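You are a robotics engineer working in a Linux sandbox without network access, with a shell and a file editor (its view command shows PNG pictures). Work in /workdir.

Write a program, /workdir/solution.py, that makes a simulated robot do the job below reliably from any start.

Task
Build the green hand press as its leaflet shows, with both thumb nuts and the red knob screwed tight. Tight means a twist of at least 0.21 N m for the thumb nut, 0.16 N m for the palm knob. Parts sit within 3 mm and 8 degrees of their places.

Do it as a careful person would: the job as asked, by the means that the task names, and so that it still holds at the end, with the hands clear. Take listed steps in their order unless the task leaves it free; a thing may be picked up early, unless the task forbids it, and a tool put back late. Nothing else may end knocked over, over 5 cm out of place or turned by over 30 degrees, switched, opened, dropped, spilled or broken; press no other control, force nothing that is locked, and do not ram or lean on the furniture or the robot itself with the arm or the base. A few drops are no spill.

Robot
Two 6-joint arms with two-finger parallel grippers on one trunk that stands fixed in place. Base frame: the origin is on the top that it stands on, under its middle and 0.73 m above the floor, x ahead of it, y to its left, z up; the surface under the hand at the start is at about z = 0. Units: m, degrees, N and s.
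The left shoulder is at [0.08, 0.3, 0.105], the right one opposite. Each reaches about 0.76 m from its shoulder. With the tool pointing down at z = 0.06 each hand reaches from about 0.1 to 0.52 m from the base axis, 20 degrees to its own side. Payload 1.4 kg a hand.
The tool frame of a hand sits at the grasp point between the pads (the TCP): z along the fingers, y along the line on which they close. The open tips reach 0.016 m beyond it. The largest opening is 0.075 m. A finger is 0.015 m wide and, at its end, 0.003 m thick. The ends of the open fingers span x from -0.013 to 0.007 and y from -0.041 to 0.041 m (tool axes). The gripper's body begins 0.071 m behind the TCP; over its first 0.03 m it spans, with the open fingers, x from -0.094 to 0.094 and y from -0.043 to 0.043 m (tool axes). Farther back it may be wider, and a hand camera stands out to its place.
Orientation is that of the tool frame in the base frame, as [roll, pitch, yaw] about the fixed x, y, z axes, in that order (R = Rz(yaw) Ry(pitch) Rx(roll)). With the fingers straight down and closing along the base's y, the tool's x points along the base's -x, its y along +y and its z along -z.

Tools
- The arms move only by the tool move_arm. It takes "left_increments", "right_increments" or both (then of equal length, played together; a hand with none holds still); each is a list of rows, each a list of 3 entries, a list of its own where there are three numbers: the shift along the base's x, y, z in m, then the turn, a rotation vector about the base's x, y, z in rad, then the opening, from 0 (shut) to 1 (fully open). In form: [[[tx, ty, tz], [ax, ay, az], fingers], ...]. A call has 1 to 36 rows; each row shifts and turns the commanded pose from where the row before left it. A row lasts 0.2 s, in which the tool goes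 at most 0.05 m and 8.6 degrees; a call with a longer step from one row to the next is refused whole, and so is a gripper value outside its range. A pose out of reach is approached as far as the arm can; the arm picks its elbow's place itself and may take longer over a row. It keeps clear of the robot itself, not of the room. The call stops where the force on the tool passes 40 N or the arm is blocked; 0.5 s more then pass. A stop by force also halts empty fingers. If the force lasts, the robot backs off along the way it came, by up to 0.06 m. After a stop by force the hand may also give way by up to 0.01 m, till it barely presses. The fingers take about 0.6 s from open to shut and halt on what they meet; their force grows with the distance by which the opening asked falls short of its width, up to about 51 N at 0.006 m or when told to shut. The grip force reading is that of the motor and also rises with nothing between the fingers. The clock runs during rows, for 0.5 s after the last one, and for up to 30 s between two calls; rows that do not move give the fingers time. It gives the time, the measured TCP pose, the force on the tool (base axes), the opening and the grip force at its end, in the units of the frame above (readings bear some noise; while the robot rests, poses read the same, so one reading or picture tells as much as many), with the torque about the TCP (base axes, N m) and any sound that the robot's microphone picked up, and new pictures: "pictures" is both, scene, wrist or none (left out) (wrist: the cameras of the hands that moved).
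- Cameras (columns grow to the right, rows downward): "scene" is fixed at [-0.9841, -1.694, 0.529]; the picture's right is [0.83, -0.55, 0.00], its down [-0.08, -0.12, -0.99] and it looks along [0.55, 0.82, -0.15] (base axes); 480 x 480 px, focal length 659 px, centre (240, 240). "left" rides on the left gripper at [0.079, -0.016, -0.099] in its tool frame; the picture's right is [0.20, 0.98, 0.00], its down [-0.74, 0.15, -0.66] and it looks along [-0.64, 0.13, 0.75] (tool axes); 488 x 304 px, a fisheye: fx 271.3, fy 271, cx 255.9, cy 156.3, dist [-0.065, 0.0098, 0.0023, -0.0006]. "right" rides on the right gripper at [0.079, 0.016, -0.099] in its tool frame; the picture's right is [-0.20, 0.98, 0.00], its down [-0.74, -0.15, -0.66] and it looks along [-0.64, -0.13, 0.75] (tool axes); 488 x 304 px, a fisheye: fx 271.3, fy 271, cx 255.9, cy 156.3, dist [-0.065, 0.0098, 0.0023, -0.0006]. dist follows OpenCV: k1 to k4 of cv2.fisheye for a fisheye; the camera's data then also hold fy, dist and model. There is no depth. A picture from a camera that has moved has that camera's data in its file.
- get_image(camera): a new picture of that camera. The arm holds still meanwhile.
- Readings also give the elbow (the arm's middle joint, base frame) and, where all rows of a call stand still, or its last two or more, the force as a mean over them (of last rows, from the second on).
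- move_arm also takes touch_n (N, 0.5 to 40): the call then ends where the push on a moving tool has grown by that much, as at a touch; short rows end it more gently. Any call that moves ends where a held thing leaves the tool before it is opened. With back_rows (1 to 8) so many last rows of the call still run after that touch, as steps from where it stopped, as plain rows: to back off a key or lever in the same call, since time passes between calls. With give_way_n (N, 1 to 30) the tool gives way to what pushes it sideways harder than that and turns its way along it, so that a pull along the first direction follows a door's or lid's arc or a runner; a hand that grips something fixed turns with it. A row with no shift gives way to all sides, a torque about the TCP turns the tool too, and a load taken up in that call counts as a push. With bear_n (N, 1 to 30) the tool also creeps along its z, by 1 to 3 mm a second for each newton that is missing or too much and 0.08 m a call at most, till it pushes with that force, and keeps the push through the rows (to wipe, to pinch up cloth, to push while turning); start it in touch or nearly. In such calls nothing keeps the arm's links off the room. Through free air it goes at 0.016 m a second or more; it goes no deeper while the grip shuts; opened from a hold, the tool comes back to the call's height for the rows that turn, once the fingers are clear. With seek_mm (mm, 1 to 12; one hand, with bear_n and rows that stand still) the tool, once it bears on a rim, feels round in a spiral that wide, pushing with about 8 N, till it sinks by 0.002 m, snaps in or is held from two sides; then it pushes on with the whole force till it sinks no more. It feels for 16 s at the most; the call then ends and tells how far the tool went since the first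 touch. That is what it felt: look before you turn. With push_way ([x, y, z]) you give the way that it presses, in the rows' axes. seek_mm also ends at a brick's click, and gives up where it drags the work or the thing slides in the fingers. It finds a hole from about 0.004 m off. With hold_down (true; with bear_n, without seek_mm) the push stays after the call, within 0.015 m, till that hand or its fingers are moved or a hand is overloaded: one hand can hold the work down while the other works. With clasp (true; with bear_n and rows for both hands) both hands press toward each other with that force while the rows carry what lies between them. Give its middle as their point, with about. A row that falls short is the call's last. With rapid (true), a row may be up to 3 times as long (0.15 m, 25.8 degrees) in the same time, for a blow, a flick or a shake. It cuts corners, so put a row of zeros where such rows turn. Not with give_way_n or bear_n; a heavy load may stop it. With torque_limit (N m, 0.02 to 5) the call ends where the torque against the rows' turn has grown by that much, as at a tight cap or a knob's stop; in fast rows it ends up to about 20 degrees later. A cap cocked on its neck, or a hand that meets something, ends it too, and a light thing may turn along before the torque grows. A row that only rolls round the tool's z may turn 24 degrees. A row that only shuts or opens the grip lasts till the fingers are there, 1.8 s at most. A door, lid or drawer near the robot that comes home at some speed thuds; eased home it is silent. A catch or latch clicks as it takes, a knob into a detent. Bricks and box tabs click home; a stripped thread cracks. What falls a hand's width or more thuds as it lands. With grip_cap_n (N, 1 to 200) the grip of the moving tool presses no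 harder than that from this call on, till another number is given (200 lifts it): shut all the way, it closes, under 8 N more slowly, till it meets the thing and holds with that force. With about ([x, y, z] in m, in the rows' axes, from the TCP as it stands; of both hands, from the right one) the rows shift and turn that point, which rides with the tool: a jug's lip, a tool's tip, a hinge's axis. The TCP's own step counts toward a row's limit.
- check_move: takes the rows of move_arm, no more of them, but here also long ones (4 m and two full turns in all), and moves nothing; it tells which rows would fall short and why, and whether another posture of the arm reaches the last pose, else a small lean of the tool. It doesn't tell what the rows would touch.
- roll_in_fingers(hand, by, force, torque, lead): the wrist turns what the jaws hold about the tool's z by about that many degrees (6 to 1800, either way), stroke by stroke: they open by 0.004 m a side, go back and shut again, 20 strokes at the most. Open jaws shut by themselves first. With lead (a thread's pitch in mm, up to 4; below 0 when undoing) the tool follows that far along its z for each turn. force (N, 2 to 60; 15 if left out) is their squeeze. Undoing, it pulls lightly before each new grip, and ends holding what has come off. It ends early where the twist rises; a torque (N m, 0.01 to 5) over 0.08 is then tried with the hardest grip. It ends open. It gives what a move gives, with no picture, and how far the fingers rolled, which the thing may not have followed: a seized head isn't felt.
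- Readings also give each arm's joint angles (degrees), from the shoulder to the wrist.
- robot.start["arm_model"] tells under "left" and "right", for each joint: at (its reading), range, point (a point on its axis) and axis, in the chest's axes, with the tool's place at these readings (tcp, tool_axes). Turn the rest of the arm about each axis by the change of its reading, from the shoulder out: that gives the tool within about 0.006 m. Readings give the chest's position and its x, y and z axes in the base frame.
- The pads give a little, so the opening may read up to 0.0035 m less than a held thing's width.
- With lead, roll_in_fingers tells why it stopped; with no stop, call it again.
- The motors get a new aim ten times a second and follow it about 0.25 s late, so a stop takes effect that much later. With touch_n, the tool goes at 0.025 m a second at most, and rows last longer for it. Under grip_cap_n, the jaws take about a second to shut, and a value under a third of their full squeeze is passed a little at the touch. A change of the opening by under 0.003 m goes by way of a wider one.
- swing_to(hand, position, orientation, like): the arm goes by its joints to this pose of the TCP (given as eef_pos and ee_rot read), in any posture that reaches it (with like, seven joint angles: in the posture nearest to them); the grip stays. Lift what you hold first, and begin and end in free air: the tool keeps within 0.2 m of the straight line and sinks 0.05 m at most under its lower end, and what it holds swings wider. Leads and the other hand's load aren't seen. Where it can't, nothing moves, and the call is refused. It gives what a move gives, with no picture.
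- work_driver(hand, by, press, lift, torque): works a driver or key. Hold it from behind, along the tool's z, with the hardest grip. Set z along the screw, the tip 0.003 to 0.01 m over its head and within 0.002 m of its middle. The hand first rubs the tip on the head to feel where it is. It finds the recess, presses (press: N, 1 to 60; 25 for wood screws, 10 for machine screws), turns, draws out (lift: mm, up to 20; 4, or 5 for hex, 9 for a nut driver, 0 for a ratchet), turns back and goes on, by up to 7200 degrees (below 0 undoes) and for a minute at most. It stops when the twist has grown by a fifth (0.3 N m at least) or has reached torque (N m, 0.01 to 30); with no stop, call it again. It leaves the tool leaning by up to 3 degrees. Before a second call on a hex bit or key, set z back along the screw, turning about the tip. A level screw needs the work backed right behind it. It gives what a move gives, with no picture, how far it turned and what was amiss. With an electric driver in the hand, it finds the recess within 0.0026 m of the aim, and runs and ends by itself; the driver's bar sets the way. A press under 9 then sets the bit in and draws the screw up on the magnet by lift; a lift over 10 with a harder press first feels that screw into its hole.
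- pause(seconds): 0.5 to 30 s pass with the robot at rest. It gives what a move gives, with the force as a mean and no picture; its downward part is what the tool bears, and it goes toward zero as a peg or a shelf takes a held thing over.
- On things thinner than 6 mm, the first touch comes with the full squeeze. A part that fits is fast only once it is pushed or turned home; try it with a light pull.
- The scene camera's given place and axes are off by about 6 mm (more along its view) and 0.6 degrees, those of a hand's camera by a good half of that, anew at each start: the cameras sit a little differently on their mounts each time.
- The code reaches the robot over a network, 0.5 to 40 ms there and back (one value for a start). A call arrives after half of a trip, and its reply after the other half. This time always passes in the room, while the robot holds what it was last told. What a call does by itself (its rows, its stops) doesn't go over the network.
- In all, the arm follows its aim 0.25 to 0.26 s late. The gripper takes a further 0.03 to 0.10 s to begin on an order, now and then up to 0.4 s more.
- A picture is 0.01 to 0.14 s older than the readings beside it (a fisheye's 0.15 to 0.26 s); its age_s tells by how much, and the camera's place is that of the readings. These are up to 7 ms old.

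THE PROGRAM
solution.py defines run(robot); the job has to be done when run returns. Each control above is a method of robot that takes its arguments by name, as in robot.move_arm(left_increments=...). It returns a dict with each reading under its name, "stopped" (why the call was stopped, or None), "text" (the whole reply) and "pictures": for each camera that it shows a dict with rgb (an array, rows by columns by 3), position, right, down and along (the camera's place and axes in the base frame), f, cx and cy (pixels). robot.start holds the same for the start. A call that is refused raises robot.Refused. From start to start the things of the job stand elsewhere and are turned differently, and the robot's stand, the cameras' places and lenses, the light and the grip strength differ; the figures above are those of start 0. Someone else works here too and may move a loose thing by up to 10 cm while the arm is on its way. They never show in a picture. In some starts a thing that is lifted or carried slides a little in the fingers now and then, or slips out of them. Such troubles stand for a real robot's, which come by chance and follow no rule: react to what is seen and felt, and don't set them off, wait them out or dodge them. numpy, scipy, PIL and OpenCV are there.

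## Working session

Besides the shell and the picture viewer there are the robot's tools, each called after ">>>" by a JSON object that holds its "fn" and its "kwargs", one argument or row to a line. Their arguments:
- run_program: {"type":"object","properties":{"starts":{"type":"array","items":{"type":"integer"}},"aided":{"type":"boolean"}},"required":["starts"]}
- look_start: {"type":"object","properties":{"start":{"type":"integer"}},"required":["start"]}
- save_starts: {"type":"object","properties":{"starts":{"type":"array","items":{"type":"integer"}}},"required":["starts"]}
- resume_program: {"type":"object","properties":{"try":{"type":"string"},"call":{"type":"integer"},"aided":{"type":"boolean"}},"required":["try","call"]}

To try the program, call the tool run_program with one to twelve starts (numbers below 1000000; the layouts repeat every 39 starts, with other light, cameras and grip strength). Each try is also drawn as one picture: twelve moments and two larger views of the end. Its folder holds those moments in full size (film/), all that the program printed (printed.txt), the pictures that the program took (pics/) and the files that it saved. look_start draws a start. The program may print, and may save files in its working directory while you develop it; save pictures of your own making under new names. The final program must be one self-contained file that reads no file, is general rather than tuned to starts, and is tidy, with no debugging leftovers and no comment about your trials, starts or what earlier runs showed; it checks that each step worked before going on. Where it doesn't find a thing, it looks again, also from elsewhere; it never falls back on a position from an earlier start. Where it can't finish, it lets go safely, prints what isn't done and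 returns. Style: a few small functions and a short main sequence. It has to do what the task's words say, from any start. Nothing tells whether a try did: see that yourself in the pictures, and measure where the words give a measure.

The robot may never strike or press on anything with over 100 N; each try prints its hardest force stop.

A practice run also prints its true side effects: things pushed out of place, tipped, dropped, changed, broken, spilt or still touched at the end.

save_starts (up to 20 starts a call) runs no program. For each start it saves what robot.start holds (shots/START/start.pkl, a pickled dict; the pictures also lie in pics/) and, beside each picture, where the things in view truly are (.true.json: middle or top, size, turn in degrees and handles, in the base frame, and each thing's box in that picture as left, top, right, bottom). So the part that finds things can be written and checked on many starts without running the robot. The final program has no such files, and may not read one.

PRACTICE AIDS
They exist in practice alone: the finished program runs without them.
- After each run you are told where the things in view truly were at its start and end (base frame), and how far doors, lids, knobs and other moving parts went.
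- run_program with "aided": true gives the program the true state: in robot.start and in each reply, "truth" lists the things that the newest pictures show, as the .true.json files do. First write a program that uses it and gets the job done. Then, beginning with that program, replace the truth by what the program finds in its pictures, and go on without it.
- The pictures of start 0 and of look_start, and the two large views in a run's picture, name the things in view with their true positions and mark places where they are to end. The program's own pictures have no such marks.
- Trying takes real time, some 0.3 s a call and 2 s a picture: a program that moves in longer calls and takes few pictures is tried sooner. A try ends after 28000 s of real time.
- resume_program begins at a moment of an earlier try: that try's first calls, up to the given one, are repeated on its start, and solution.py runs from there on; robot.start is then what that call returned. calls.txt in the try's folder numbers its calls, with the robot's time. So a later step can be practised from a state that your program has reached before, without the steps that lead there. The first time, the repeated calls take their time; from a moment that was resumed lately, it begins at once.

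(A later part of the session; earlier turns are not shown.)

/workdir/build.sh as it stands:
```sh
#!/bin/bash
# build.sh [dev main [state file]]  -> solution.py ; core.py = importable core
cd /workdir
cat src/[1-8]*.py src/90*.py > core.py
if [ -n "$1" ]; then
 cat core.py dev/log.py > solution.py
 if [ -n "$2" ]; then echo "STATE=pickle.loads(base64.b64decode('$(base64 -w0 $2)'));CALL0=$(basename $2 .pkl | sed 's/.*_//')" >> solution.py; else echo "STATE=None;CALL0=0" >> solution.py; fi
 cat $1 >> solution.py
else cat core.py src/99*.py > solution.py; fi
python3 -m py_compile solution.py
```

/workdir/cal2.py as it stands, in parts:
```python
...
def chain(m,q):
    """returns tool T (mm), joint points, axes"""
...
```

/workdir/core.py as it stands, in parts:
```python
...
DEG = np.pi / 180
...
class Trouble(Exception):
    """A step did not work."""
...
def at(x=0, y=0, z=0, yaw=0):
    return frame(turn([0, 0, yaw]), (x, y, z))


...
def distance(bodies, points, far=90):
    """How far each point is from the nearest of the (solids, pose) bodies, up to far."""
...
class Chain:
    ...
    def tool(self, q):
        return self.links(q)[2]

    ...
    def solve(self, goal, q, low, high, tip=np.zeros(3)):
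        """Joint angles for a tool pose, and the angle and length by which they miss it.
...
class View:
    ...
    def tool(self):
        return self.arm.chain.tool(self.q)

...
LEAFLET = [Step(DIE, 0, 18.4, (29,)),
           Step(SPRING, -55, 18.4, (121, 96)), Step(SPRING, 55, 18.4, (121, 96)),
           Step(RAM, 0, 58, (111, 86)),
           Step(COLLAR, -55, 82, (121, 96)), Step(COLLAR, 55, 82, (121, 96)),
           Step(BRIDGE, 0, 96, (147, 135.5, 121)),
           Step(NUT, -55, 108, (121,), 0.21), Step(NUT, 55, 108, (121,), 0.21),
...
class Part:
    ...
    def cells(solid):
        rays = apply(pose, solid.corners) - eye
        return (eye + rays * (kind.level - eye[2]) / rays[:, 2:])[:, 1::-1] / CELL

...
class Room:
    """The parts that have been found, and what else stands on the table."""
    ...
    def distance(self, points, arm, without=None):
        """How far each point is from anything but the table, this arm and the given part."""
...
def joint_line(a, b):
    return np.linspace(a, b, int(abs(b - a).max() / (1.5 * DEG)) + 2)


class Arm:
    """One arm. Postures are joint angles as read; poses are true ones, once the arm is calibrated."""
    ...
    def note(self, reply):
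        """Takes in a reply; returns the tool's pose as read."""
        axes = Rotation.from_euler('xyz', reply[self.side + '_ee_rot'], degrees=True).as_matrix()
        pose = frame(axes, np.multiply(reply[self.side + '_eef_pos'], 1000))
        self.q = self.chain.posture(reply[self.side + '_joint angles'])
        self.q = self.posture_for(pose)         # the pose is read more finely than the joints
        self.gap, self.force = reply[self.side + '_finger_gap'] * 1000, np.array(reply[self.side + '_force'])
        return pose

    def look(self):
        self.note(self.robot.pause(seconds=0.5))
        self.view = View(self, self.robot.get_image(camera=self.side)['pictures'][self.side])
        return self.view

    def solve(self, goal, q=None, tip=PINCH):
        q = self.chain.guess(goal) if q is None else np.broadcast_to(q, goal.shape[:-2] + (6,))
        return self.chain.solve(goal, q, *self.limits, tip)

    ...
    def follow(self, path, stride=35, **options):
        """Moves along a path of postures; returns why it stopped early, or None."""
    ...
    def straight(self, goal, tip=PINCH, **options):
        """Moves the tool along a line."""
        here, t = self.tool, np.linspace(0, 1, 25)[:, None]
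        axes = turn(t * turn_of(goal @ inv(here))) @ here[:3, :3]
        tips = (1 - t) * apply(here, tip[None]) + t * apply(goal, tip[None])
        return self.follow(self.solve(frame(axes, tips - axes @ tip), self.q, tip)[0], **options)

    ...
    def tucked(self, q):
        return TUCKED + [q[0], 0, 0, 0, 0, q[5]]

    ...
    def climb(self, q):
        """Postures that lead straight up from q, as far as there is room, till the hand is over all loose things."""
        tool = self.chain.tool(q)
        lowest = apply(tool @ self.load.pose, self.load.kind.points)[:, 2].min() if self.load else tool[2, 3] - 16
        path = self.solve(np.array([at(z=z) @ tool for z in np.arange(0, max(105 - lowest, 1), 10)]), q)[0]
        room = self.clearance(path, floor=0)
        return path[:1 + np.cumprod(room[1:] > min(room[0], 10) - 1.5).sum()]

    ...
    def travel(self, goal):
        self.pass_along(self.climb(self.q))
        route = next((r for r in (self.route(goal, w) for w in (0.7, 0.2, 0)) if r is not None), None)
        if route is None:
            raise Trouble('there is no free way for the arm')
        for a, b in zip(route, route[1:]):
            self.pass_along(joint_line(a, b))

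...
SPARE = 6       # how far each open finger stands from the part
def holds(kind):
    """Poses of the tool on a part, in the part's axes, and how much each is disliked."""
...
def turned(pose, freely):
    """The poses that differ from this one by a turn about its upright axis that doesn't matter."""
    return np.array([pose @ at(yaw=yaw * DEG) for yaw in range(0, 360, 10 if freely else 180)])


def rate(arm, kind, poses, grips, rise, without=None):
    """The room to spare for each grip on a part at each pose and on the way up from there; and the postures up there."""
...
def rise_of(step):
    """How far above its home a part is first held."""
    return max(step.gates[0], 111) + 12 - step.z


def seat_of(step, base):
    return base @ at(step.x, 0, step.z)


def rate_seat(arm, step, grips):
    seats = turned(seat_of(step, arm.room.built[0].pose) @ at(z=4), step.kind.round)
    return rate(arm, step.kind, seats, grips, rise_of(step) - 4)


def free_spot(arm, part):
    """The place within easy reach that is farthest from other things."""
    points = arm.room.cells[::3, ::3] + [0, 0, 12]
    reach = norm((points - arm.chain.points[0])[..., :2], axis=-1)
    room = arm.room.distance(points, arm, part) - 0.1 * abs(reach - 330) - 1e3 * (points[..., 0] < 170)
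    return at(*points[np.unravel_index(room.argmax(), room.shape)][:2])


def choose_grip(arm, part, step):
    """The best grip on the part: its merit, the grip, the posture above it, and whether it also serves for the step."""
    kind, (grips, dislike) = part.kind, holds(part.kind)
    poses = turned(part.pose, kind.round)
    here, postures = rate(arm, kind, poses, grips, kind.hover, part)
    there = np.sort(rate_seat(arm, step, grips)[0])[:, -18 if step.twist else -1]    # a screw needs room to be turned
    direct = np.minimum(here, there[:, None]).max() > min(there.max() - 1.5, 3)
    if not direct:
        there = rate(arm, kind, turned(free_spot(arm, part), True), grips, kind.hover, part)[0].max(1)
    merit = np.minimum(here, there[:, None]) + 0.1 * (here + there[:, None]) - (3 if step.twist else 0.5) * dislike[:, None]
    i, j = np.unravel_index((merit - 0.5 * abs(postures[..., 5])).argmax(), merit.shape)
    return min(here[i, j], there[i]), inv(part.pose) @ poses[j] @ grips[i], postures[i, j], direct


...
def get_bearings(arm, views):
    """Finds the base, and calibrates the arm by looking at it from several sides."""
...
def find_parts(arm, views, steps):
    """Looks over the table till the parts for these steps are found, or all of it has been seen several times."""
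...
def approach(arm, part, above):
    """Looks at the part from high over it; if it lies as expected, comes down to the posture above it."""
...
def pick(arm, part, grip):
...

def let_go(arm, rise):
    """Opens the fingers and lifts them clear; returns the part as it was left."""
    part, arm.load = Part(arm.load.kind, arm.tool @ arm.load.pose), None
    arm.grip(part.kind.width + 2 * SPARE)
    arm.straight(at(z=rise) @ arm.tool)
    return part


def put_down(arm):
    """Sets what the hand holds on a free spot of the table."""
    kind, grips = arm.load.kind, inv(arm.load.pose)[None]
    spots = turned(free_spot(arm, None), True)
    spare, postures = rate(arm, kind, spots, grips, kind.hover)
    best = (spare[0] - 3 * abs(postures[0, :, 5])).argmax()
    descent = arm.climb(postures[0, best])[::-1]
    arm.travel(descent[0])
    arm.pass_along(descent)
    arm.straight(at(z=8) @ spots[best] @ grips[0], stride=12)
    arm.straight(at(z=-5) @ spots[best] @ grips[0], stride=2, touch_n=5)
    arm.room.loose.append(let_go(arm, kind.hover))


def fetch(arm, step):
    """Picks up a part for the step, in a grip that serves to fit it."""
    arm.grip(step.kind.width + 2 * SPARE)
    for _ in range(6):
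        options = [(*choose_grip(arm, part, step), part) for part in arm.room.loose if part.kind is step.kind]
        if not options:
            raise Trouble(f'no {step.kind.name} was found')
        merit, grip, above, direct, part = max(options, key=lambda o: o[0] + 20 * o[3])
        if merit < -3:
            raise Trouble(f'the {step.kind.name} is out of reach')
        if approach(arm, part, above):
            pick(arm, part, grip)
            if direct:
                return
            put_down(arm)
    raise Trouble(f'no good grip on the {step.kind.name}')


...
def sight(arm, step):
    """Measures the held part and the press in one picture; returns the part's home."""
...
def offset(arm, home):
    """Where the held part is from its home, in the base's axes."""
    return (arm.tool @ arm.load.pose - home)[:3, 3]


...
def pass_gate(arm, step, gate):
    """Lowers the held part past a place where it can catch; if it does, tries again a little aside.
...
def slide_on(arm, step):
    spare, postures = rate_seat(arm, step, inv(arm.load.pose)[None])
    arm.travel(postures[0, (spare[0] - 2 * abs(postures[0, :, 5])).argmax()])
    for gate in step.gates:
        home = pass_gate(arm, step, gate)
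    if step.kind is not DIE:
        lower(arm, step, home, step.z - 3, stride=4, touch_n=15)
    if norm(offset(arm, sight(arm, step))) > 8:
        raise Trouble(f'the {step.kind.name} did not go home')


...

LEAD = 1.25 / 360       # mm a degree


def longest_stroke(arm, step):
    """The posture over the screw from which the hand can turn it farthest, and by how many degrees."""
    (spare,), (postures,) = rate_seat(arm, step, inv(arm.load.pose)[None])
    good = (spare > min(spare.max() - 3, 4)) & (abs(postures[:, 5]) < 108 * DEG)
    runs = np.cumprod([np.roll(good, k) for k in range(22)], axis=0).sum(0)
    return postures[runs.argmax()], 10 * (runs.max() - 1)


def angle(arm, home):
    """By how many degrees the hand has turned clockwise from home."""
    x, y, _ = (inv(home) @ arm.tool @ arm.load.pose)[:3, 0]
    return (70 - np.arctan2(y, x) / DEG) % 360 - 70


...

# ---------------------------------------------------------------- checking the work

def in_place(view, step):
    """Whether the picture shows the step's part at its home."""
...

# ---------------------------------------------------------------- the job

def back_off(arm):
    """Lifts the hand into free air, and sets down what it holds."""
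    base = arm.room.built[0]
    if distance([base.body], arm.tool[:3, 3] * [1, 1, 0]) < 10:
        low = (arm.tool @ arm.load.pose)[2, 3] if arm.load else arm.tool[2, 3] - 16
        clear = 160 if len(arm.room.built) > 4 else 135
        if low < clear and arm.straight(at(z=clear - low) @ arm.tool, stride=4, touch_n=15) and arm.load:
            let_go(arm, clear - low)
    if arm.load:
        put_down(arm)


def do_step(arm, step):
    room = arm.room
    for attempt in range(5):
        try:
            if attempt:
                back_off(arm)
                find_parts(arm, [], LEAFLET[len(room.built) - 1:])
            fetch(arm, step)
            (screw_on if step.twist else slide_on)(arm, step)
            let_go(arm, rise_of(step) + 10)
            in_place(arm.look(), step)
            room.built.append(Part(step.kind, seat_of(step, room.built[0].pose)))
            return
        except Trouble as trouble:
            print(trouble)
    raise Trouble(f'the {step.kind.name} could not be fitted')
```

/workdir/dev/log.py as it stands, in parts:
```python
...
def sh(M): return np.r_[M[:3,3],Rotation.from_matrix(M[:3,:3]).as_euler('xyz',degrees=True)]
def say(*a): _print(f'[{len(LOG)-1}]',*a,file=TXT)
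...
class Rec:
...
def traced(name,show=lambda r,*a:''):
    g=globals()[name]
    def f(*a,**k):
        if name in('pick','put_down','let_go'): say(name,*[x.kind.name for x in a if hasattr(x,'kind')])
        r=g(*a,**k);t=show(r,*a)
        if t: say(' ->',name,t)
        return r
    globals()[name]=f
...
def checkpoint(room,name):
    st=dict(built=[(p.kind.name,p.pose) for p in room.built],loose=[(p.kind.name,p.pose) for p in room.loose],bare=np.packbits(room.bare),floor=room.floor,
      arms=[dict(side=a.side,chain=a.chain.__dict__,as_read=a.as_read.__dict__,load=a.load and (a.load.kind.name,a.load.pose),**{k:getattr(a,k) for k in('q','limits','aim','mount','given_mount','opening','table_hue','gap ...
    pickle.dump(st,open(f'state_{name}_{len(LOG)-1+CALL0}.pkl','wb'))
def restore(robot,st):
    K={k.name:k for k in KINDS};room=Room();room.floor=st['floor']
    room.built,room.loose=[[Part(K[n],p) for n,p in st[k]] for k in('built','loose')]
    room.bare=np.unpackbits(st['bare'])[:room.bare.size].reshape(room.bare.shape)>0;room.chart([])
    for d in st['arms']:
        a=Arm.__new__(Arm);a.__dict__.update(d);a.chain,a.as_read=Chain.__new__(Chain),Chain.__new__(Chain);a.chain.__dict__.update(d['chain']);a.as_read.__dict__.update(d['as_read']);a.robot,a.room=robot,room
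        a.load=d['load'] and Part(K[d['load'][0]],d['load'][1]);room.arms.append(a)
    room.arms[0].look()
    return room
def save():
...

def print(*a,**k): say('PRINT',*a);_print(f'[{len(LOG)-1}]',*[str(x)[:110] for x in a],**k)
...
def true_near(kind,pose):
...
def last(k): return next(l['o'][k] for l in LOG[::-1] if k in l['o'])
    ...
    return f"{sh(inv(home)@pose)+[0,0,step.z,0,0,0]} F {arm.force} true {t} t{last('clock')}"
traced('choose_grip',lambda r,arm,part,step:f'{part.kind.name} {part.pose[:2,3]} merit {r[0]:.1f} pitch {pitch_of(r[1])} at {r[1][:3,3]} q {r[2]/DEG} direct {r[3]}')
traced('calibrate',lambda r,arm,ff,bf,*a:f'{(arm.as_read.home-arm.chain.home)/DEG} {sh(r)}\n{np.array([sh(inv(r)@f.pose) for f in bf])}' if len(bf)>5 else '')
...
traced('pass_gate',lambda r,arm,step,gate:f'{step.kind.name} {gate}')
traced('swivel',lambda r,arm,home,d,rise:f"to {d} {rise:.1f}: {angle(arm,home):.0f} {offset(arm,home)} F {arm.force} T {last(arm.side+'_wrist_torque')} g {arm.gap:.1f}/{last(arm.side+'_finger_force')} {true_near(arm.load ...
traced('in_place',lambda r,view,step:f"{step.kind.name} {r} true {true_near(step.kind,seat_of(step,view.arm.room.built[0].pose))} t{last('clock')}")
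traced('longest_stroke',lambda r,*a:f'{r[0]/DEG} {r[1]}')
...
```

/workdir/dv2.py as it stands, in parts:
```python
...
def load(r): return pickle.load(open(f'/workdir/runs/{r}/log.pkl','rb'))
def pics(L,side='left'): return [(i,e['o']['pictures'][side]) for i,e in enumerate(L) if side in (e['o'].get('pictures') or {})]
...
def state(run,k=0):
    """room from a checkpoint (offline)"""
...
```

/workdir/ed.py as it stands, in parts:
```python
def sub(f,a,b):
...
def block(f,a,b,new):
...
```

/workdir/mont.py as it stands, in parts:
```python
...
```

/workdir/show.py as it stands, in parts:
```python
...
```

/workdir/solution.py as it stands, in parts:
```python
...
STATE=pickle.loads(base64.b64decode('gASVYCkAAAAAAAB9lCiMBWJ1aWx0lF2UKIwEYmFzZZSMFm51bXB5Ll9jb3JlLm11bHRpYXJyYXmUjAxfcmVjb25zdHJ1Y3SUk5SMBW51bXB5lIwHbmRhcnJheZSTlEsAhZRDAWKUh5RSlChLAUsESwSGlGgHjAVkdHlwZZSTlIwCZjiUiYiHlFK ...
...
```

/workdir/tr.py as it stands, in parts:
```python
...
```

```bash
cd /workdir
python3 tr.py 025_start3 236 241 | cut -c1-250; python3 tr.py 025_start3 72 75 | cut -c1-250; python3 - <<'E'
from dv2 import *
L=load('025_start3')
for i in (75,241): print(L[i]['o']['text'].split('truth')[0][-500:])
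print(pics(L)[-3:][0][0],[i for i,_ in pics(L)])
E
ls runs/025_start3/film | tail -4; python3 show.py 025_start3 166 190 2 4
```

```text
236 move_ 12 [ 8.4 -1.8 -1.6] {'rapid': True, 'torque_limit': 0.13} t1095.8 [348.  190.3 154.4] [177.2, 4.7, -165.9] F [1.5, 0.2, 1.8] T [-0.03, -0.01, -0.17] g39.5/14.1 stopped in row 5 (left hand): the torque grew by the amount 
237 move_ 2 [0. 0. 0.]  t1096.9 [348.  188.3 154.5] [177.1, 4.9, -162.8] F [-0.2, 0.5, 0.8] T [-0.01, -0.04, 0.03] g51.5/0.0 
238 move_ 5 [-3.2 -4.1  0.4] {'rapid': True} t1098.5 [344.3 184.6 154.6] [178.2, 6.1, -93.7] F [0.8, -0.5, 1.0] T [-0.02, -0.01, -0.03] g51.5/0.1 
239 move_ 2 [0. 0. 0.] {'grip_cap_n': 200} t1100.1 [344.6 184.8 154.6] [178.3, 6.1, -93.0] F [1.2, -0.3, 0.1] T [-0.02, -0.01, -0.08] g38.9/56.3 
240 move_ 33 [2.9 3.5 0.8] {'torque_limit': 0.31} t1107.3 [352.6 191.7 154.7] [177.0, 6.8, -149.8] F [0.8, 4.1, 1.5] T [-0.1, -0.12, 1.03] g38.6/53.8 
241 move_ 14 [2.  0.4 0.4] {'torque_limit': 0.31} t1111.1 [374.4 193.4 155.4] [176.1, 10.3, 178.0] F [0.5, 0.8, 0.4] T [-0.05, -0.03, 0.0] g0.0/39.4 stopped in row 14 (left hand): the held thing left the tool;
72 move_ 7 [-8.  -6.2 -1.6] {'rapid': True} t808.0 [344.8 128.5 130.1] [-178.4, 4.6, -102.5] F [-0.1, -0.3, -0.6] T [-0.02, -0.01, 0.0] g40.0/0.2 
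73 move_ 2 [0. 0. 0.] {'grip_cap_n': 200} t809.1 [345.7 129.1 130. ] [-178.3, 4.6, -101.6] F [2.0, 0.3, 1.7] T [0.06, 0.07, -0.04] g26.3/55.5 
74 move_ 33 [2.4 4.2 1.2] {'torque_limit': 0.36} t816.3 [345.9 133.  130.6] [-179.7, 3.0, -154.8] F [0.0, 0.6, 0.3] T [0.11, 0.23, 0.96] g26.3/56.0 
75 move_ 16 [2.7 0.9 0.4] {'torque_limit': 0.36} t820.0 [347.9 135.4 131.3] [-179.2, 2.1, 174.3] F [1.6, -2.0, 6.9] T [0.37, 0.04, 0.76] g26.3/55.6 
bow: [0.1589, 0.2489, 0.353]
right_eef_pos: [0.2709, -0.2986, 0.2352]
right_ee_rot: [179.3, 35.0, 179.2]
right_force: [0.4, -0.1, -0.3]
right_wrist_torque: [0.0, 0.01, -0.02]
right_finger_gap: 0.075
right_finger_force: 0.0
right_joint angles: [0.2, -29.8, 0.0, 104.3, 70.5, 89.9, 0.9]
right_elbow: [-0.0509, -0.3001, 0.334]
left joints allow a turn about the tool's z of: [140.0, -100.0]
chest position: [-0.0001, 0.0001, 0.1051]
chest axes: [[1.0, 0.0, 0.0001], [0.0, 1.0, 0.0], [-0.0001, 0.0, 1.0]]
179.2]
right_force: [-0.1, 0.2, 0.7]
right_wrist_torque: [0.03, -0.02, -0.01]
right_finger_gap: 0.075
right_finger_force: 0.0
right_joint angles: [0.2, -29.8, 0.0, 104.3, 70.5, 89.9, 0.9]
right_elbow: [-0.0509, -0.3001, 0.334]
left joints allow a turn about the tool's z of: [140.0, -100.0]
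chest position: [-0.0001, 0.0001, 0.1051]
chest axes: [[1.0, 0.0, 0.0], [0.0, 1.0, 0.0], [0.0, 0.0, 1.0]]
stopped in row 14 (left hand): the held thing left the tool; the commanded pose is now the measured one
184 [0, 2, 7, 14, 17, 20, 24, 139, 143, 146, 159, 165, 168, 171, 177, 181, 184, 187, 190]
08_965s.png
09_1018s.png
10_1073s.png
11_1111s.png
```

View /workdir/tmp/a.png

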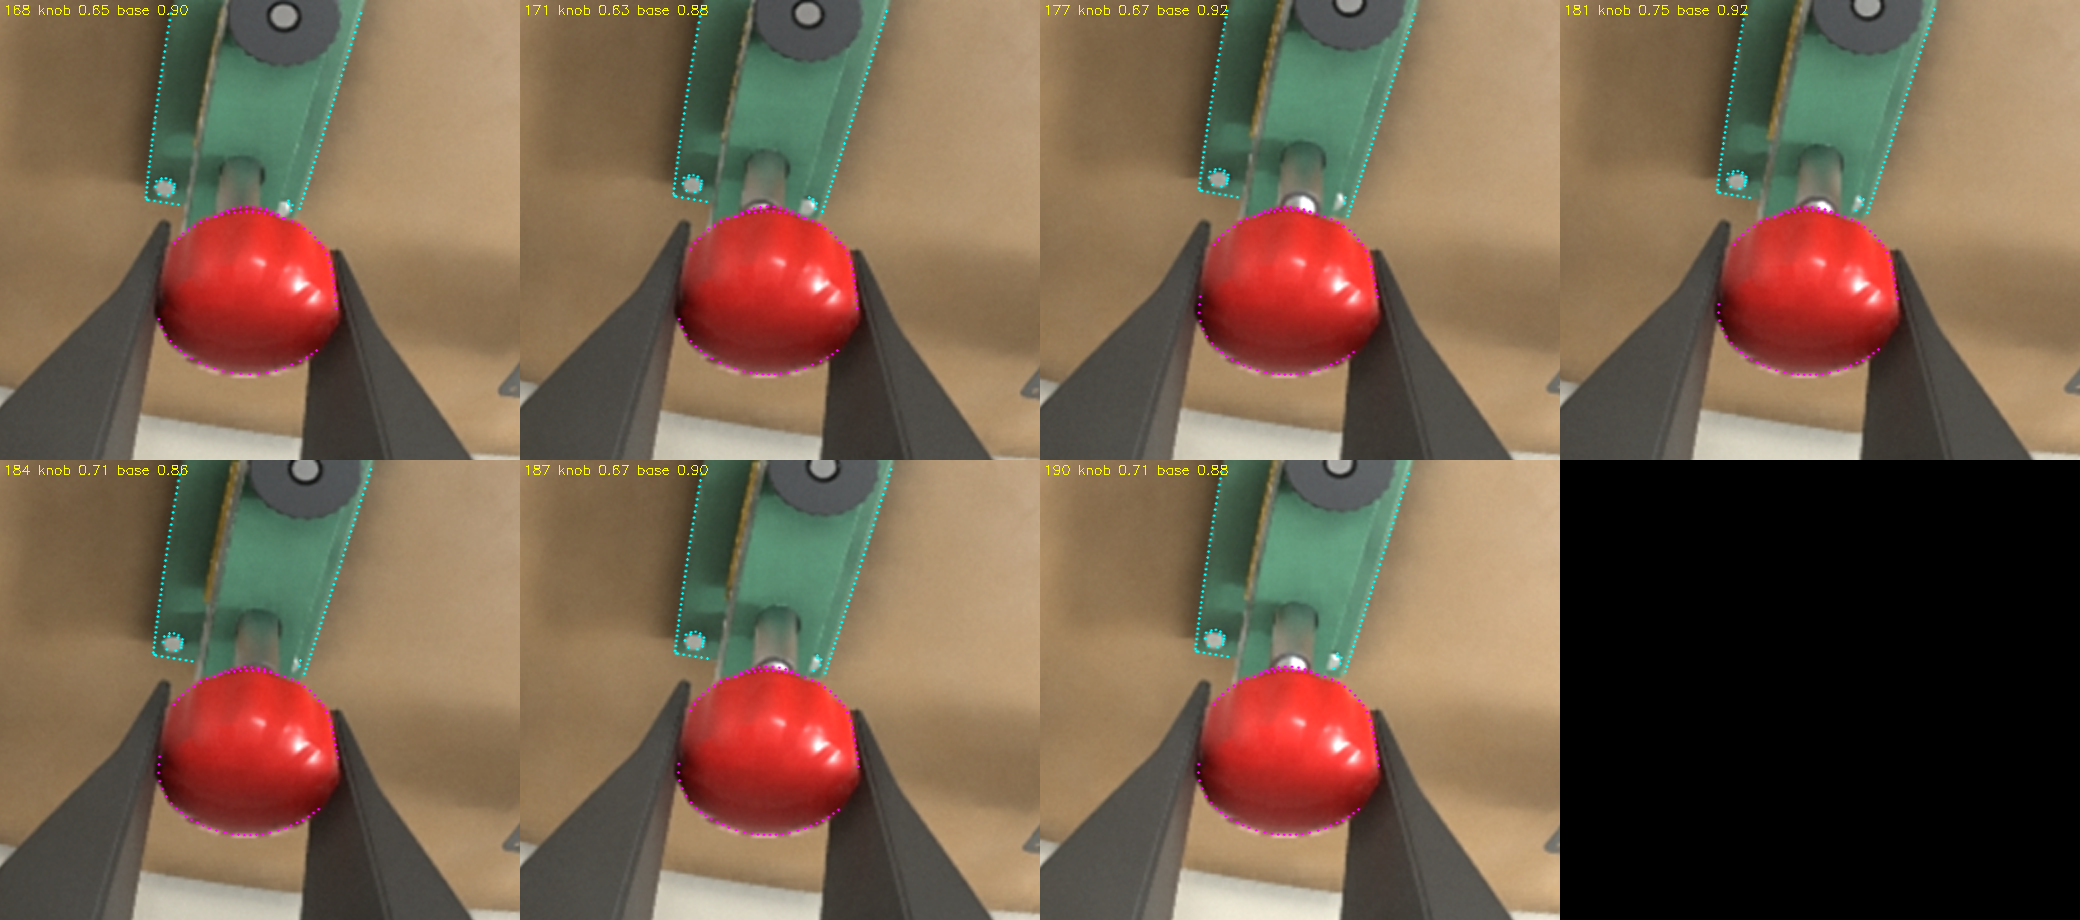

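```bash
cd /workdir; python3 - <<'E'
from ed import *
block('src/85_fit.py','def angle','# ---------------------------------------------------------------- checking','''class Screwing:
    """A part that stands on its thread, and the hand that turns it. Angles are degrees, clockwise."""

    def __init__(self, arm):
        self.arm, self.kind, self.grip = arm, arm.load.kind, inv(arm.load.pose)
        self.axis = at(*(arm.tool @ arm.load.pose)[:3, 3], np.arctan2(*(arm.tool @ arm.load.pose)[1::-1, 0]))
        self.rise, arm.load = 4, None       # how much higher than at first the hand takes hold

    def where(self):
        pose = inv(self.axis) @ self.arm.tool @ inv(self.grip)
        return (70 - np.arctan2(pose[1, 0], pose[0, 0]) / DEG) % 360 - 70, pose[2, 3]

    def swivel(self, angle, press=0, **options):
        way = np.linspace(self.where(), (angle, self.rise - press), 25)
        goals = np.array([self.axis @ at(z=z, yaw=-a * DEG) for a, z in way]) @ self.grip
        return self.arm.follow(self.arm.solve(goals)[0], **options)

    def take_hold(self, force):
        self.arm.grip(self.kind.width + 2 * SPARE)
        self.swivel(0, stride=120, rapid=True)
        self.arm.grip(0, grip_cap_n=force)
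        if abs(self.arm.gap - self.kind.width) > 5:
            self.arm.grip(self.kind.width + 2 * SPARE)
            raise Trouble(f'the {self.kind.name} is not on its thread')

    def run_down(self, stroke):
        """One quick stroke with a light grip; tells whether it met resistance."""
        self.take_hold(22)
        stop = self.swivel(stroke, press=2.5, stride=120, rapid=True, torque_limit=0.13)
        self.rise = max(self.rise - self.where()[0] * LEAD, -3)
        return stop

    def tighten(self, twist):
        """Turns on in small steps with the hardest grip; tells whether the twist was reached."""
        self.take_hold(200)
        for angle in range(3, 60, 3):
            if self.swivel(angle, stride=40):
                return False
            if self.arm.torque[2] > twist + TWIST_DOUBT:
                return True
            if angle > 20 and self.arm.torque[2] < 0.08:
                return False


def screw_on(arm, step):
    posture, stroke = longest_stroke(arm, step)
    arm.travel(posture)
    pass_gate(arm, step, step.gates[0])
    screwing = Screwing(arm)
    for turns in np.arange(0, 12, stroke / 360):
        if (screwing.run_down(stroke) or turns > 7) and screwing.tighten(step.twist):
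            return
    raise Trouble(f'the {step.kind.name} did not get tight')


''')
sub('src/85_fit.py','''LEAD = 1.25 / 360       # mm a degree
''','''LEAD = 1.25 / 360       # mm a degree
TWIST_DOUBT = 0.27      # N m that the joints' friction may add to the reading
''')
sub('src/50_arm.py','''        self.gap, self.force = reply[self.side + '_finger_gap'] * 1000, np.array(reply[self.side + '_force'])
''','''        self.gap, self.torque = reply[self.side + '_finger_gap'] * 1000, reply[self.side + '_wrist_torque']
''')
block('src/80_work.py','def let_go','def put_down','''def let_go(arm, kind, rise):
    """Opens the fingers and lifts them clear."""
    arm.load = None
    arm.grip(kind.width + 2 * SPARE)
    arm.straight(at(z=rise) @ arm.tool)


''')
sub('src/80_work.py','''    arm.room.loose.append(let_go(arm, kind.hover))
''','''    arm.room.loose.append(Part(kind, spots[best]))
    let_go(arm, kind, kind.hover)
''')
block('src/80_work.py','def fetch',None,'''def pass_over(arm, part):
    """Has the other arm set a part that is out of reach where both arms reach it."""
    helper = arm.room.arms[1]
    arm.travel(arm.tucked(arm.chain.home))
    if helper.chain is helper.as_read:
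        helper.travel(helper.chain.home)
        get_bearings(helper, [])
    helper.grip(part.kind.width + 2 * SPARE)
    for _ in range(3):
        merit, grip, above, _ = choose_grip(helper, part)
        if merit > -3 and approach(helper, part, above):
            pick(helper, part, grip)
            put_down(helper)
            return helper.travel(helper.tucked(helper.chain.home))
    raise Trouble(f'the {part.kind.name} is out of reach')


def fetch(arm, step):
    """Picks up a part for the step, in a grip that serves to fit it."""
    arm.grip(step.kind.width + 2 * SPARE)
    for _ in range(6):
        options = [(*choose_grip(arm, part, step), part) for part in arm.room.loose if part.kind is step.kind]
        if not options:
            raise Trouble(f'no {step.kind.name} was found')
        merit, grip, above, direct, part = max(options, key=lambda o: o[0] + 20 * o[3])
        if merit < -3:
            pass_over(arm, part)
        elif approach(arm, part, above):
            pick(arm, part, grip)
            if direct:
                return
            put_down(arm)
    raise Trouble(f'no good grip on the {step.kind.name}')


''')
block('src/60_plan.py','def free_spot','    if not direct:','''def free_spot(arm, part):
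    """The place that is farthest from other things, within easy reach of this arm and of the one that builds."""
    points = arm.room.cells[::3, ::3] + [0, 0, 12]
    strain = np.max([abs(norm((points - a.chain.points[0])[..., :2], axis=-1) - 330) for a in (arm, arm.room.arms[0])], 0)
    room = arm.room.distance(points, arm, part) - 0.1 * strain - (strain - 90).clip(0) - 1e3 * (points[..., 0] < 170)
    return at(*points[np.unravel_index(room.argmax(), room.shape)][:2])


def choose_grip(arm, part, step=None):
    """The best grip on the part: its merit, the grip, the posture above it, and whether it also serves for the step."""
    kind, (grips, dislike) = part.kind, holds(part.kind)
    poses, direct = turned(part.pose, kind.round), False
    here, postures = rate(arm, kind, poses, grips, kind.hover, part)
    if step:
        there = np.sort(rate_seat(arm, step, grips)[0])[:, -18 if step.twist else -1]   # a screw needs room to turn
        direct = np.minimum(here, there[:, None]).max() > min(there.max() - 1.5, 3)
        dislike *= 6 if step.twist else 1
''')
sub('src/60_plan.py',"(3 if step.twist else 0.5) * dislike","0.5 * dislike")
sub('src/85_fit.py','''    if norm(offset(arm, sight(arm, step))) > 8:''','''    if norm(offset(arm, sight(arm, step))) > 8:''')
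open('src/90_main.py','w').write('''# ---------------------------------------------------------------- the job

def back_off(arm):
    """Lifts the hand clear of the press, and sets down what it holds."""
    room = arm.room
    if room.built and distance([room.built[0].body], arm.tool[:3, 3] * [1, 1, 0]) < 10:
        lowest = (arm.tool @ arm.load.pose)[2, 3] if arm.load else arm.tool[2, 3] - 16
        goal = at(z=max((160 if len(room.built) > 4 else 135) - lowest, 0)) @ arm.tool
        if arm.straight(goal, stride=4, touch_n=15) and arm.load:
            let_go(arm, arm.load.kind, (goal - arm.tool)[2, 3])
    if arm.load:
        put_down(arm)


def retire(arms):
    for arm in arms:
        back_off(arm)
        arm.travel(arm.tucked(arm.q))


def do_step(arm, step):
    room = arm.room
    for attempt in range(5):
        try:
            if attempt:
                retire(room.arms)
                find_parts(arm, [], LEAFLET[len(room.built) - 1:])
            fetch(arm, step)
            (screw_on if step.twist else slide_on)(arm, step)
            let_go(arm, step.kind, rise_of(step) + 10)
            in_place(arm.look(), step)
            room.built.append(Part(step.kind, seat_of(step, room.built[0].pose)))
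            return
        except Trouble as trouble:
            print(trouble)
    raise Trouble(f'the {step.kind.name} could not be fitted')

''')
s=open('dev/log.py').read()
i=s.index("traced('swivel'");j=s.index("traced('in_place'")
s=s[:i]+'''def mtraced(c,name,show):
    g=getattr(c,name)
    def f(s,*a,**k):
        r=g(s,*a,**k);t=show(r,s,*a)
        if t: say(' ->',name,t)
        return r
    setattr(c,name,f)
mtraced(Screwing,'swivel',lambda r,s,d:d and f"to {d} {s.rise:.1f}: {np.array(s.where())} F {s.arm.force} T {s.arm.torque} g {s.arm.gap:.1f}/{last('left_finger_force')} {true_near(s.kind,s.axis)} t{last('clock')}")
_note=Arm.note
def note(s,o): s.force=np.array(o[s.side+'_force']);return _note(s,o)
Arm.note=note
'''+s[j:]
s=s.replace("lambda r,arm,part,step:f'{part.kind.name} {part.pose","lambda r,arm,part,step=0:f'{part.kind.name} {part.pose")
s=s.replace("say(name,*[x.kind.name for x in a if hasattr(x,'kind')])","say(name,*[x.kind.name for x in a if hasattr(x,'kind')],last('clock'))")
s=s.replace("a.robot,a.room=robot,room\n","a.robot,a.room=robot,room\n        if (a.chain.home==a.as_read.home).all(): a.chain=a.as_read\n        if robot: a.note(robot.start)\n")
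open('dev/log.py','w').write(s)
E
cat > dev/m2.py <<'E'

def run(robot):
    robot=Rec(robot)
    try:
        if STATE: room=restore(robot,STATE);left,right=room.arms
        else:
            room=Room();left,right=Arm(robot,'left',room),Arm(robot,'right',room)
            right.follow(joint_line(right.q,right.tucked(right.q)))
            views=[];get_bearings(left,views);find_parts(left,views,LEAFLET);checkpoint(room,0)
        for i in range(len(room.built)-1,10):
            do_step(left,LEAFLET[i]);checkpoint(room,i+1)
        retire(room.arms)
    except Exception: traceback.print_exc(limit=-2)
    finally: save();print('built',len(room.built)-1,'cpu',time.process_time())
E
./build.sh dev/m2.py; cat > t7.py <<'E'
from dv2 import *
from core import *
import time
room=state('015_start3',0);a=room.arms[0];t=time.time()
for step in LEAFLET:
    p=[p for p in room.loose if p.kind is step.kind][0];m,g,q,d=choose_grip(a,p,step);c=a.climb(q);print(step.kind.name,round(m,1),d,len(c),sh(a.chain.tool(c[-1])),round(time.time()-t,1))
print(sh(free_spot(a,None)),sh(free_spot(room.arms[1],None)),choose_grip(room.arms[1],room.loose[3])[0])
E
OMP_NUM_THREADS=1 python3 t7.py
```

```text
die 6.5 True 6 [ 408.21  414.24  112.85 -180.     20.   -170.  ] 0.3
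spring 8.5 True 3 [257.38 440.04 117.25 180.    -5.   160.  ] 1.2
spring 8.5 True 3 [257.38 440.04 117.25 180.    -5.   160.  ] 2.1
ram 11.9 True 1 [455.61 292.66 136.87 179.99   5.13 175.  ] 2.7
collar 11.0 True 6 [ 275.9   168.99  111.13 -180.     20.    160.  ] 3.6
collar 11.0 True 6 [ 275.9   168.99  111.13 -180.     20.    160.  ] 4.5
bridge 12.0 True 6 [487.85   4.93 113.15 168.16  31.27  64.04] 4.7
thumb nut 10.9 True 6 [ 428.87  165.41  111.76 -179.99    1.09  160.  ] 5.6
thumb nut 12.0 True 6 [ 428.87  165.41  111.76 -179.99    1.09  160.  ] 6.5
knob 9.5 True 5 [ 290.67 -120.28  116.78 -173.5     2.41 -129.46] 7.2
[190.  10.   0.   0.   0.   0.] [190.  10.   0.   0.   0.   0.] -4.031959356680865
```

>>> {"fn": "run_program", "kwargs": {
  "starts": [0,5,13,20],
  "aided": true
}}

```text
start 0: the program ran to its end; ended at 1586 s after 1047 calls; force stops 0; side effects: none; picture: runs/026_start0/film.png
truly, at the start (base frame, m): brass die middle [0.153, 0.435, 0.008], turned 164.0 degrees; press ram middle [0.458, 0.271, 0.045], turned -135.0 degrees; press bridge middle [0.276, 0.117, 0.006], turned 113.0 degrees; return spring middle [0.346, 0.337, 0.025], turned -163.0 degrees; stop collar middle [0.358, 0.431, 0.006], turned -30.0 degrees; return spring middle [0.234, 0.295, 0.025], turned -34.0 degrees; stop collar middle [0.169, 0.057, 0.006], turned -99.0 degrees; thumb nut middle [0.4, -0.001, 0.007], turned 97.0 degrees; thumb nut middle [0.182, 0.202, 0.007], turned 47.0 degrees; palm knob middle [0.334, -0.071, 0.015], turned 162.0 degrees; separator drum middle [0.455, -0.254, 0.031], turned -86.0 degrees; orange rotor middle [0.273, -0.262, 0.013], turned -70.0 degrees; rotor nut middle [0.243, -0.357, 0.007], turned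 90.0 degrees; catch cup middle [0.468, -0.482, 0.028], turned 90.0 degrees; hand press leaflet middle [0.632, 0.188, 0.133], turned -90.0 degrees; gate rest middle [0.238, -0.452, 0.007], turned 0.0 degrees
truly, at the end (base frame, m): brass die middle [0.348, 0.188, 0.026], turned 90.0 degrees; press ram middle [0.348, 0.188, 0.103], turned -90.0 degrees; press bridge middle [0.348, 0.187, 0.102], turned 90.0 degrees; return spring middle [0.348, 0.132, 0.043], turned 9.0 degrees; stop collar middle [0.347, 0.133, 0.088], turned -35.0 degrees; thumb nut middle [0.348, 0.243, 0.114], turned -66.0 degrees; thumb nut middle [0.348, 0.133, 0.114], turned 112.0 degrees; palm knob middle [0.348, 0.188, 0.15], turned -75.0 degrees; orange rotor middle [0.273, -0.262, 0.013], turned -70.0 degrees; rotor nut middle [0.243, -0.357, 0.007], turned 90.0 degrees; separator drum middle [0.455, -0.254, 0.031], turned -86.0 degrees; gate rest middle [0.238, -0.452, 0.007], turned 0.0 degrees; catch cup middle [0.468, -0.482, 0.028], turned 90.0 degrees; feed hopper middle [0.398, -0.587, 0.023], turned 90.0 degrees; hand press leaflet middle [0.632, 0.188, 0.133], turned -90.0 degrees; spring separator leaflet middle [0.632, -0.422, 0.133], turned -90.0 degrees
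[439] the thumb nut is not where it was seen
[869] the knob did not go on
[1047] built 10 cpu 118.57809853

start 5: the program ran to its end; ended at 131 s after 71 calls; force stops 0; side effects: none; picture: runs/026_start5/film.png
truly, at the start (base frame, m): brass die middle [0.267, -0.069, 0.008], turned -153.0 degrees; press ram middle [0.531, 0.391, 0.045], turned -180.0 degrees; press bridge middle [0.185, 0.184, 0.006], turned -173.0 degrees; return spring middle [0.36, 0.413, 0.025], turned 36.0 degrees; stop collar middle [0.436, 0.017, 0.006], turned -60.0 degrees; return spring middle [0.3, 0.355, 0.025], turned -60.0 degrees; stop collar middle [0.375, 0.233, 0.006], turned -48.0 degrees; thumb nut middle [0.37, -0.206, 0.007], turned 92.0 degrees; thumb nut middle [0.414, 0.081, 0.007], turned 23.0 degrees; palm knob middle [0.276, 0.296, 0.015], turned 47.0 degrees; separator drum middle [0.455, -0.304, 0.031], turned -86.0 degrees; orange rotor middle [0.273, -0.312, 0.013], turned -70.0 degrees; rotor nut middle [0.243, -0.407, 0.007], turned 90.0 degrees; catch cup middle [0.468, -0.532, 0.028], turned 90.0 degrees; hand press leaflet middle [0.608, 0.112, 0.133], turned -85.0 degrees; spring separator leaflet middle [0.632, -0.472, 0.133], turned -90.0 degrees
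truly, at the end (base frame, m): brass die middle [0.269, -0.074, 0.008], turned -154.0 degrees; press ram middle [0.531, 0.391, 0.045], turned -180.0 degrees; press bridge middle [0.185, 0.184, 0.006], turned -173.0 degrees; return spring middle [0.36, 0.413, 0.025], turned 36.0 degrees; stop collar middle [0.436, 0.017, 0.006], turned -60.0 degrees; return spring middle [0.3, 0.355, 0.025], turned -60.0 degrees; thumb nut middle [0.37, -0.206, 0.007], turned 92.0 degrees; thumb nut middle [0.414, 0.081, 0.007], turned 23.0 degrees; palm knob middle [0.276, 0.296, 0.015], turned 47.0 degrees; orange rotor middle [0.273, -0.312, 0.013], turned -70.0 degrees; rotor nut middle [0.243, -0.407, 0.007], turned 90.0 degrees; separator drum middle [0.455, -0.304, 0.031], turned -86.0 degrees; gate rest middle [0.238, -0.502, 0.007], turned 0.0 degrees; catch cup middle [0.468, -0.532, 0.028], turned 90.0 degrees; feed hopper middle [0.398, -0.637, 0.023], turned 90.0 degrees; spring separator leaflet middle [0.632, -0.472, 0.133], turned -90.0 degrees
[66] the die slipped out of the fingers
[67] the arm was stopped on its way: stopped in row 2 (left hand): the held thing left the tool; the commanded pose
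[69] the arm was stopped on its way: stopped in row 9 (left hand): the arm was blocked (forearm on something outsid
[70] the arm was stopped on its way: stopped in row 2 (left hand): the arm was blocked (forearm on something outsid
[71] the arm was stopped on its way: stopped in row 2 (left hand): the arm was blocked (forearm on something outsid
Traceback (most recent call last):
  File "solution.py", line 1383, in run
    do_step(left,LEAFLET[i]);checkpoint(room,i+1)
    ~~~~~~~^^^^^^^^^^^^^^^^^
  File "solution.py", line 1278, in do_step
    raise Trouble(f'the {step.kind.name} could not be fitted')
<run_path>.Trouble: the die could not be fitted
[71] built 0 cpu 17.205051718

start 13: the program ran to its end; ended at 1410 s after 908 calls; force stops 1, the hardest at 43 N; side effects: cp nut1 is still touched; picture: runs/026_start13/film.png
truly, at the start (base frame, m): brass die middle [0.227, 0.219, 0.008], turned 70.0 degrees; press ram middle [0.394, 0.379, 0.045], turned -20.0 degrees; press bridge middle [0.194, -0.033, 0.006], turned 81.0 degrees; return spring middle [0.411, 0.264, 0.025], turned -117.0 degrees; stop collar middle [0.424, 0.116, 0.006], turned 179.0 degrees; return spring middle [0.371, 0.307, 0.025], turned 7.0 degrees; stop collar middle [0.321, 0.246, 0.006], turned 13.0 degrees; thumb nut middle [0.396, 0.028, 0.007], turned 119.0 degrees; thumb nut middle [0.5, -0.147, 0.007], turned -102.0 degrees; palm knob middle [0.315, 0.031, 0.015], turned -10.0 degrees; separator drum middle [0.455, -0.304, 0.031], turned -86.0 degrees; orange rotor middle [0.273, -0.312, 0.013], turned -70.0 degrees; rotor nut middle [0.243, -0.407, 0.007], turned 90.0 degrees; catch cup middle [0.468, -0.532, 0.028], turned 90.0 degrees; gate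 rest middle [0.238, -0.502, 0.007], turned 0.0 degrees; spring separator leaflet middle [0.632, -0.472, 0.133], turned -90.0 degrees
truly, at the end (base frame, m): brass die middle [0.348, 0.138, 0.026], turned 91.0 degrees; press ram middle [0.348, 0.138, 0.103], turned -90.0 degrees; press bridge middle [0.347, 0.137, 0.102], turned 90.0 degrees; return spring middle [0.347, 0.083, 0.043], turned -92.0 degrees; stop collar middle [0.348, 0.082, 0.088], turned 99.0 degrees; return spring middle [0.347, 0.194, 0.043], turned 6.0 degrees; stop collar middle [0.348, 0.192, 0.088], turned -24.0 degrees; thumb nut middle [0.348, 0.083, 0.114], turned -107.0 degrees; thumb nut middle [0.343, 0.185, 0.132], turned -1.0 degrees; palm knob middle [0.315, 0.031, 0.015], turned -10.0 degrees; orange rotor middle [0.273, -0.312, 0.013], turned -70.0 degrees; rotor nut middle [0.243, -0.407, 0.007], turned 90.0 degrees; separator drum middle [0.455, -0.304, 0.031], turned -86.0 degrees; hand press leaflet middle [0.629, 0.104, 0.133], turned -91.0 degrees; gate rest middle [0.238, -0.502, 0.007], turned 0.0 degrees; catch cup middle [0.468, -0.532, 0.028], turned 90.0 degrees
[112] the spring slipped out of the fingers
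[113] the arm was stopped on its way: stopped in row 2 (left hand): the held thing left the tool; the commanded pose
[587] the thumb nut is not where it was seen
[622] the hand did not get down to the thumb nut: None
[646] the thumb nut is not where it was seen
[675] the thumb nut is not where it was seen
[908] the thumb nut slipped out of the fingers
Traceback (most recent call last):
  File "solution.py", line 1383, in run
    do_step(left,LEAFLET[i]);checkpoint(room,i+1)
    ~~~~~~~^^^^^^^^^^^^^^^^^
  File "solution.py", line 1278, in do_step
    raise Trouble(f'the {step.kind.name} could not be fitted')
<run_path>.Trouble: the thumb nut could not be fitted
[908] built 8 cpu 125.476772087

start 20: the program ran to its end; ended at 313 s after 163 calls; force stops 0; side effects: none; picture: runs/026_start20/film.png
truly, at the start (base frame, m): brass die middle [0.149, 0.213, 0.008], turned -91.0 degrees; press ram middle [0.238, 0.331, 0.045], turned 105.0 degrees; press bridge middle [0.431, -0.168, 0.006], turned 23.0 degrees; return spring middle [0.318, 0.008, 0.025], turned 15.0 degrees; stop collar middle [0.363, 0.149, 0.006], turned 37.0 degrees; return spring middle [0.23, 0.228, 0.025], turned -140.0 degrees; stop collar middle [0.211, 0.092, 0.006], turned 137.0 degrees; thumb nut middle [0.437, 0.195, 0.007], turned -93.0 degrees; thumb nut middle [0.327, 0.239, 0.007], turned 113.0 degrees; palm knob middle [0.219, 0.149, 0.015], turned 4.0 degrees; separator drum middle [0.405, -0.304, 0.031], turned -86.0 degrees; orange rotor middle [0.223, -0.312, 0.013], turned -70.0 degrees; hand press leaflet middle [0.582, 0.138, 0.133], turned -90.0 degrees; spring separator leaflet middle [0.582, -0.472, 0.133], turned -90.0 degrees; catch cup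 middle [0.418, -0.532, 0.028], turned 90.0 degrees; rotor nut middle [0.193, -0.407, 0.007], turned 90.0 degrees
truly, at the end (base frame, m): brass die middle [0.149, 0.213, 0.008], turned -91.0 degrees; press ram middle [0.238, 0.331, 0.045], turned 105.0 degrees; press bridge middle [0.431, -0.168, 0.006], turned 23.0 degrees; return spring middle [0.318, 0.008, 0.025], turned 15.0 degrees; stop collar middle [0.363, 0.149, 0.006], turned 37.0 degrees; return spring middle [0.23, 0.228, 0.025], turned -140.0 degrees; stop collar middle [0.211, 0.092, 0.006], turned 137.0 degrees; thumb nut middle [0.437, 0.195, 0.007], turned -93.0 degrees; thumb nut middle [0.327, 0.239, 0.007], turned 113.0 degrees; palm knob middle [0.219, 0.149, 0.015], turned 4.0 degrees; orange rotor middle [0.223, -0.312, 0.013], turned -70.0 degrees; separator drum middle [0.405, -0.304, 0.031], turned -86.0 degrees; rotor nut middle [0.193, -0.407, 0.007], turned 90.0 degrees; gate rest middle [0.188, -0.502, 0.007], turned 0.0 degrees; catch cup middle [0.418, -0.532, 0.028], turned 90.0 degrees; spring separator leaflet middle [0.582, -0.472, 0.133], turned -90.0 degrees
[72] the arm was stopped on its way: left hand out of reach, approached as far as the arm can
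[98] the hand did not get down to the die: left hand out of reach, approached as far as the arm can
[136] the arm was stopped on its way: stopped in row 12 (left hand): the arm was blocked (forearm on something outsi
[162] the hand did not get down to the die: stopped in row 6 (left hand): the arm was blocked (forearm on something 
[163] the arm was stopped on its way: left hand out of reach, approached as far as the arm can
Traceback (most recent call last):
  File "solution.py", line 1383, in run
    do_step(left,LEAFLET[i]);checkpoint(room,i+1)
    ~~~~~~~^^^^^^^^^^^^^^^^^
  File "solution.py", line 1278, in do_step
    raise Trouble(f'the {step.kind.name} could not be fitted')
<run_path>.Trouble: the die could not be fitted
[163] built 0 cpu 54.841182501
```

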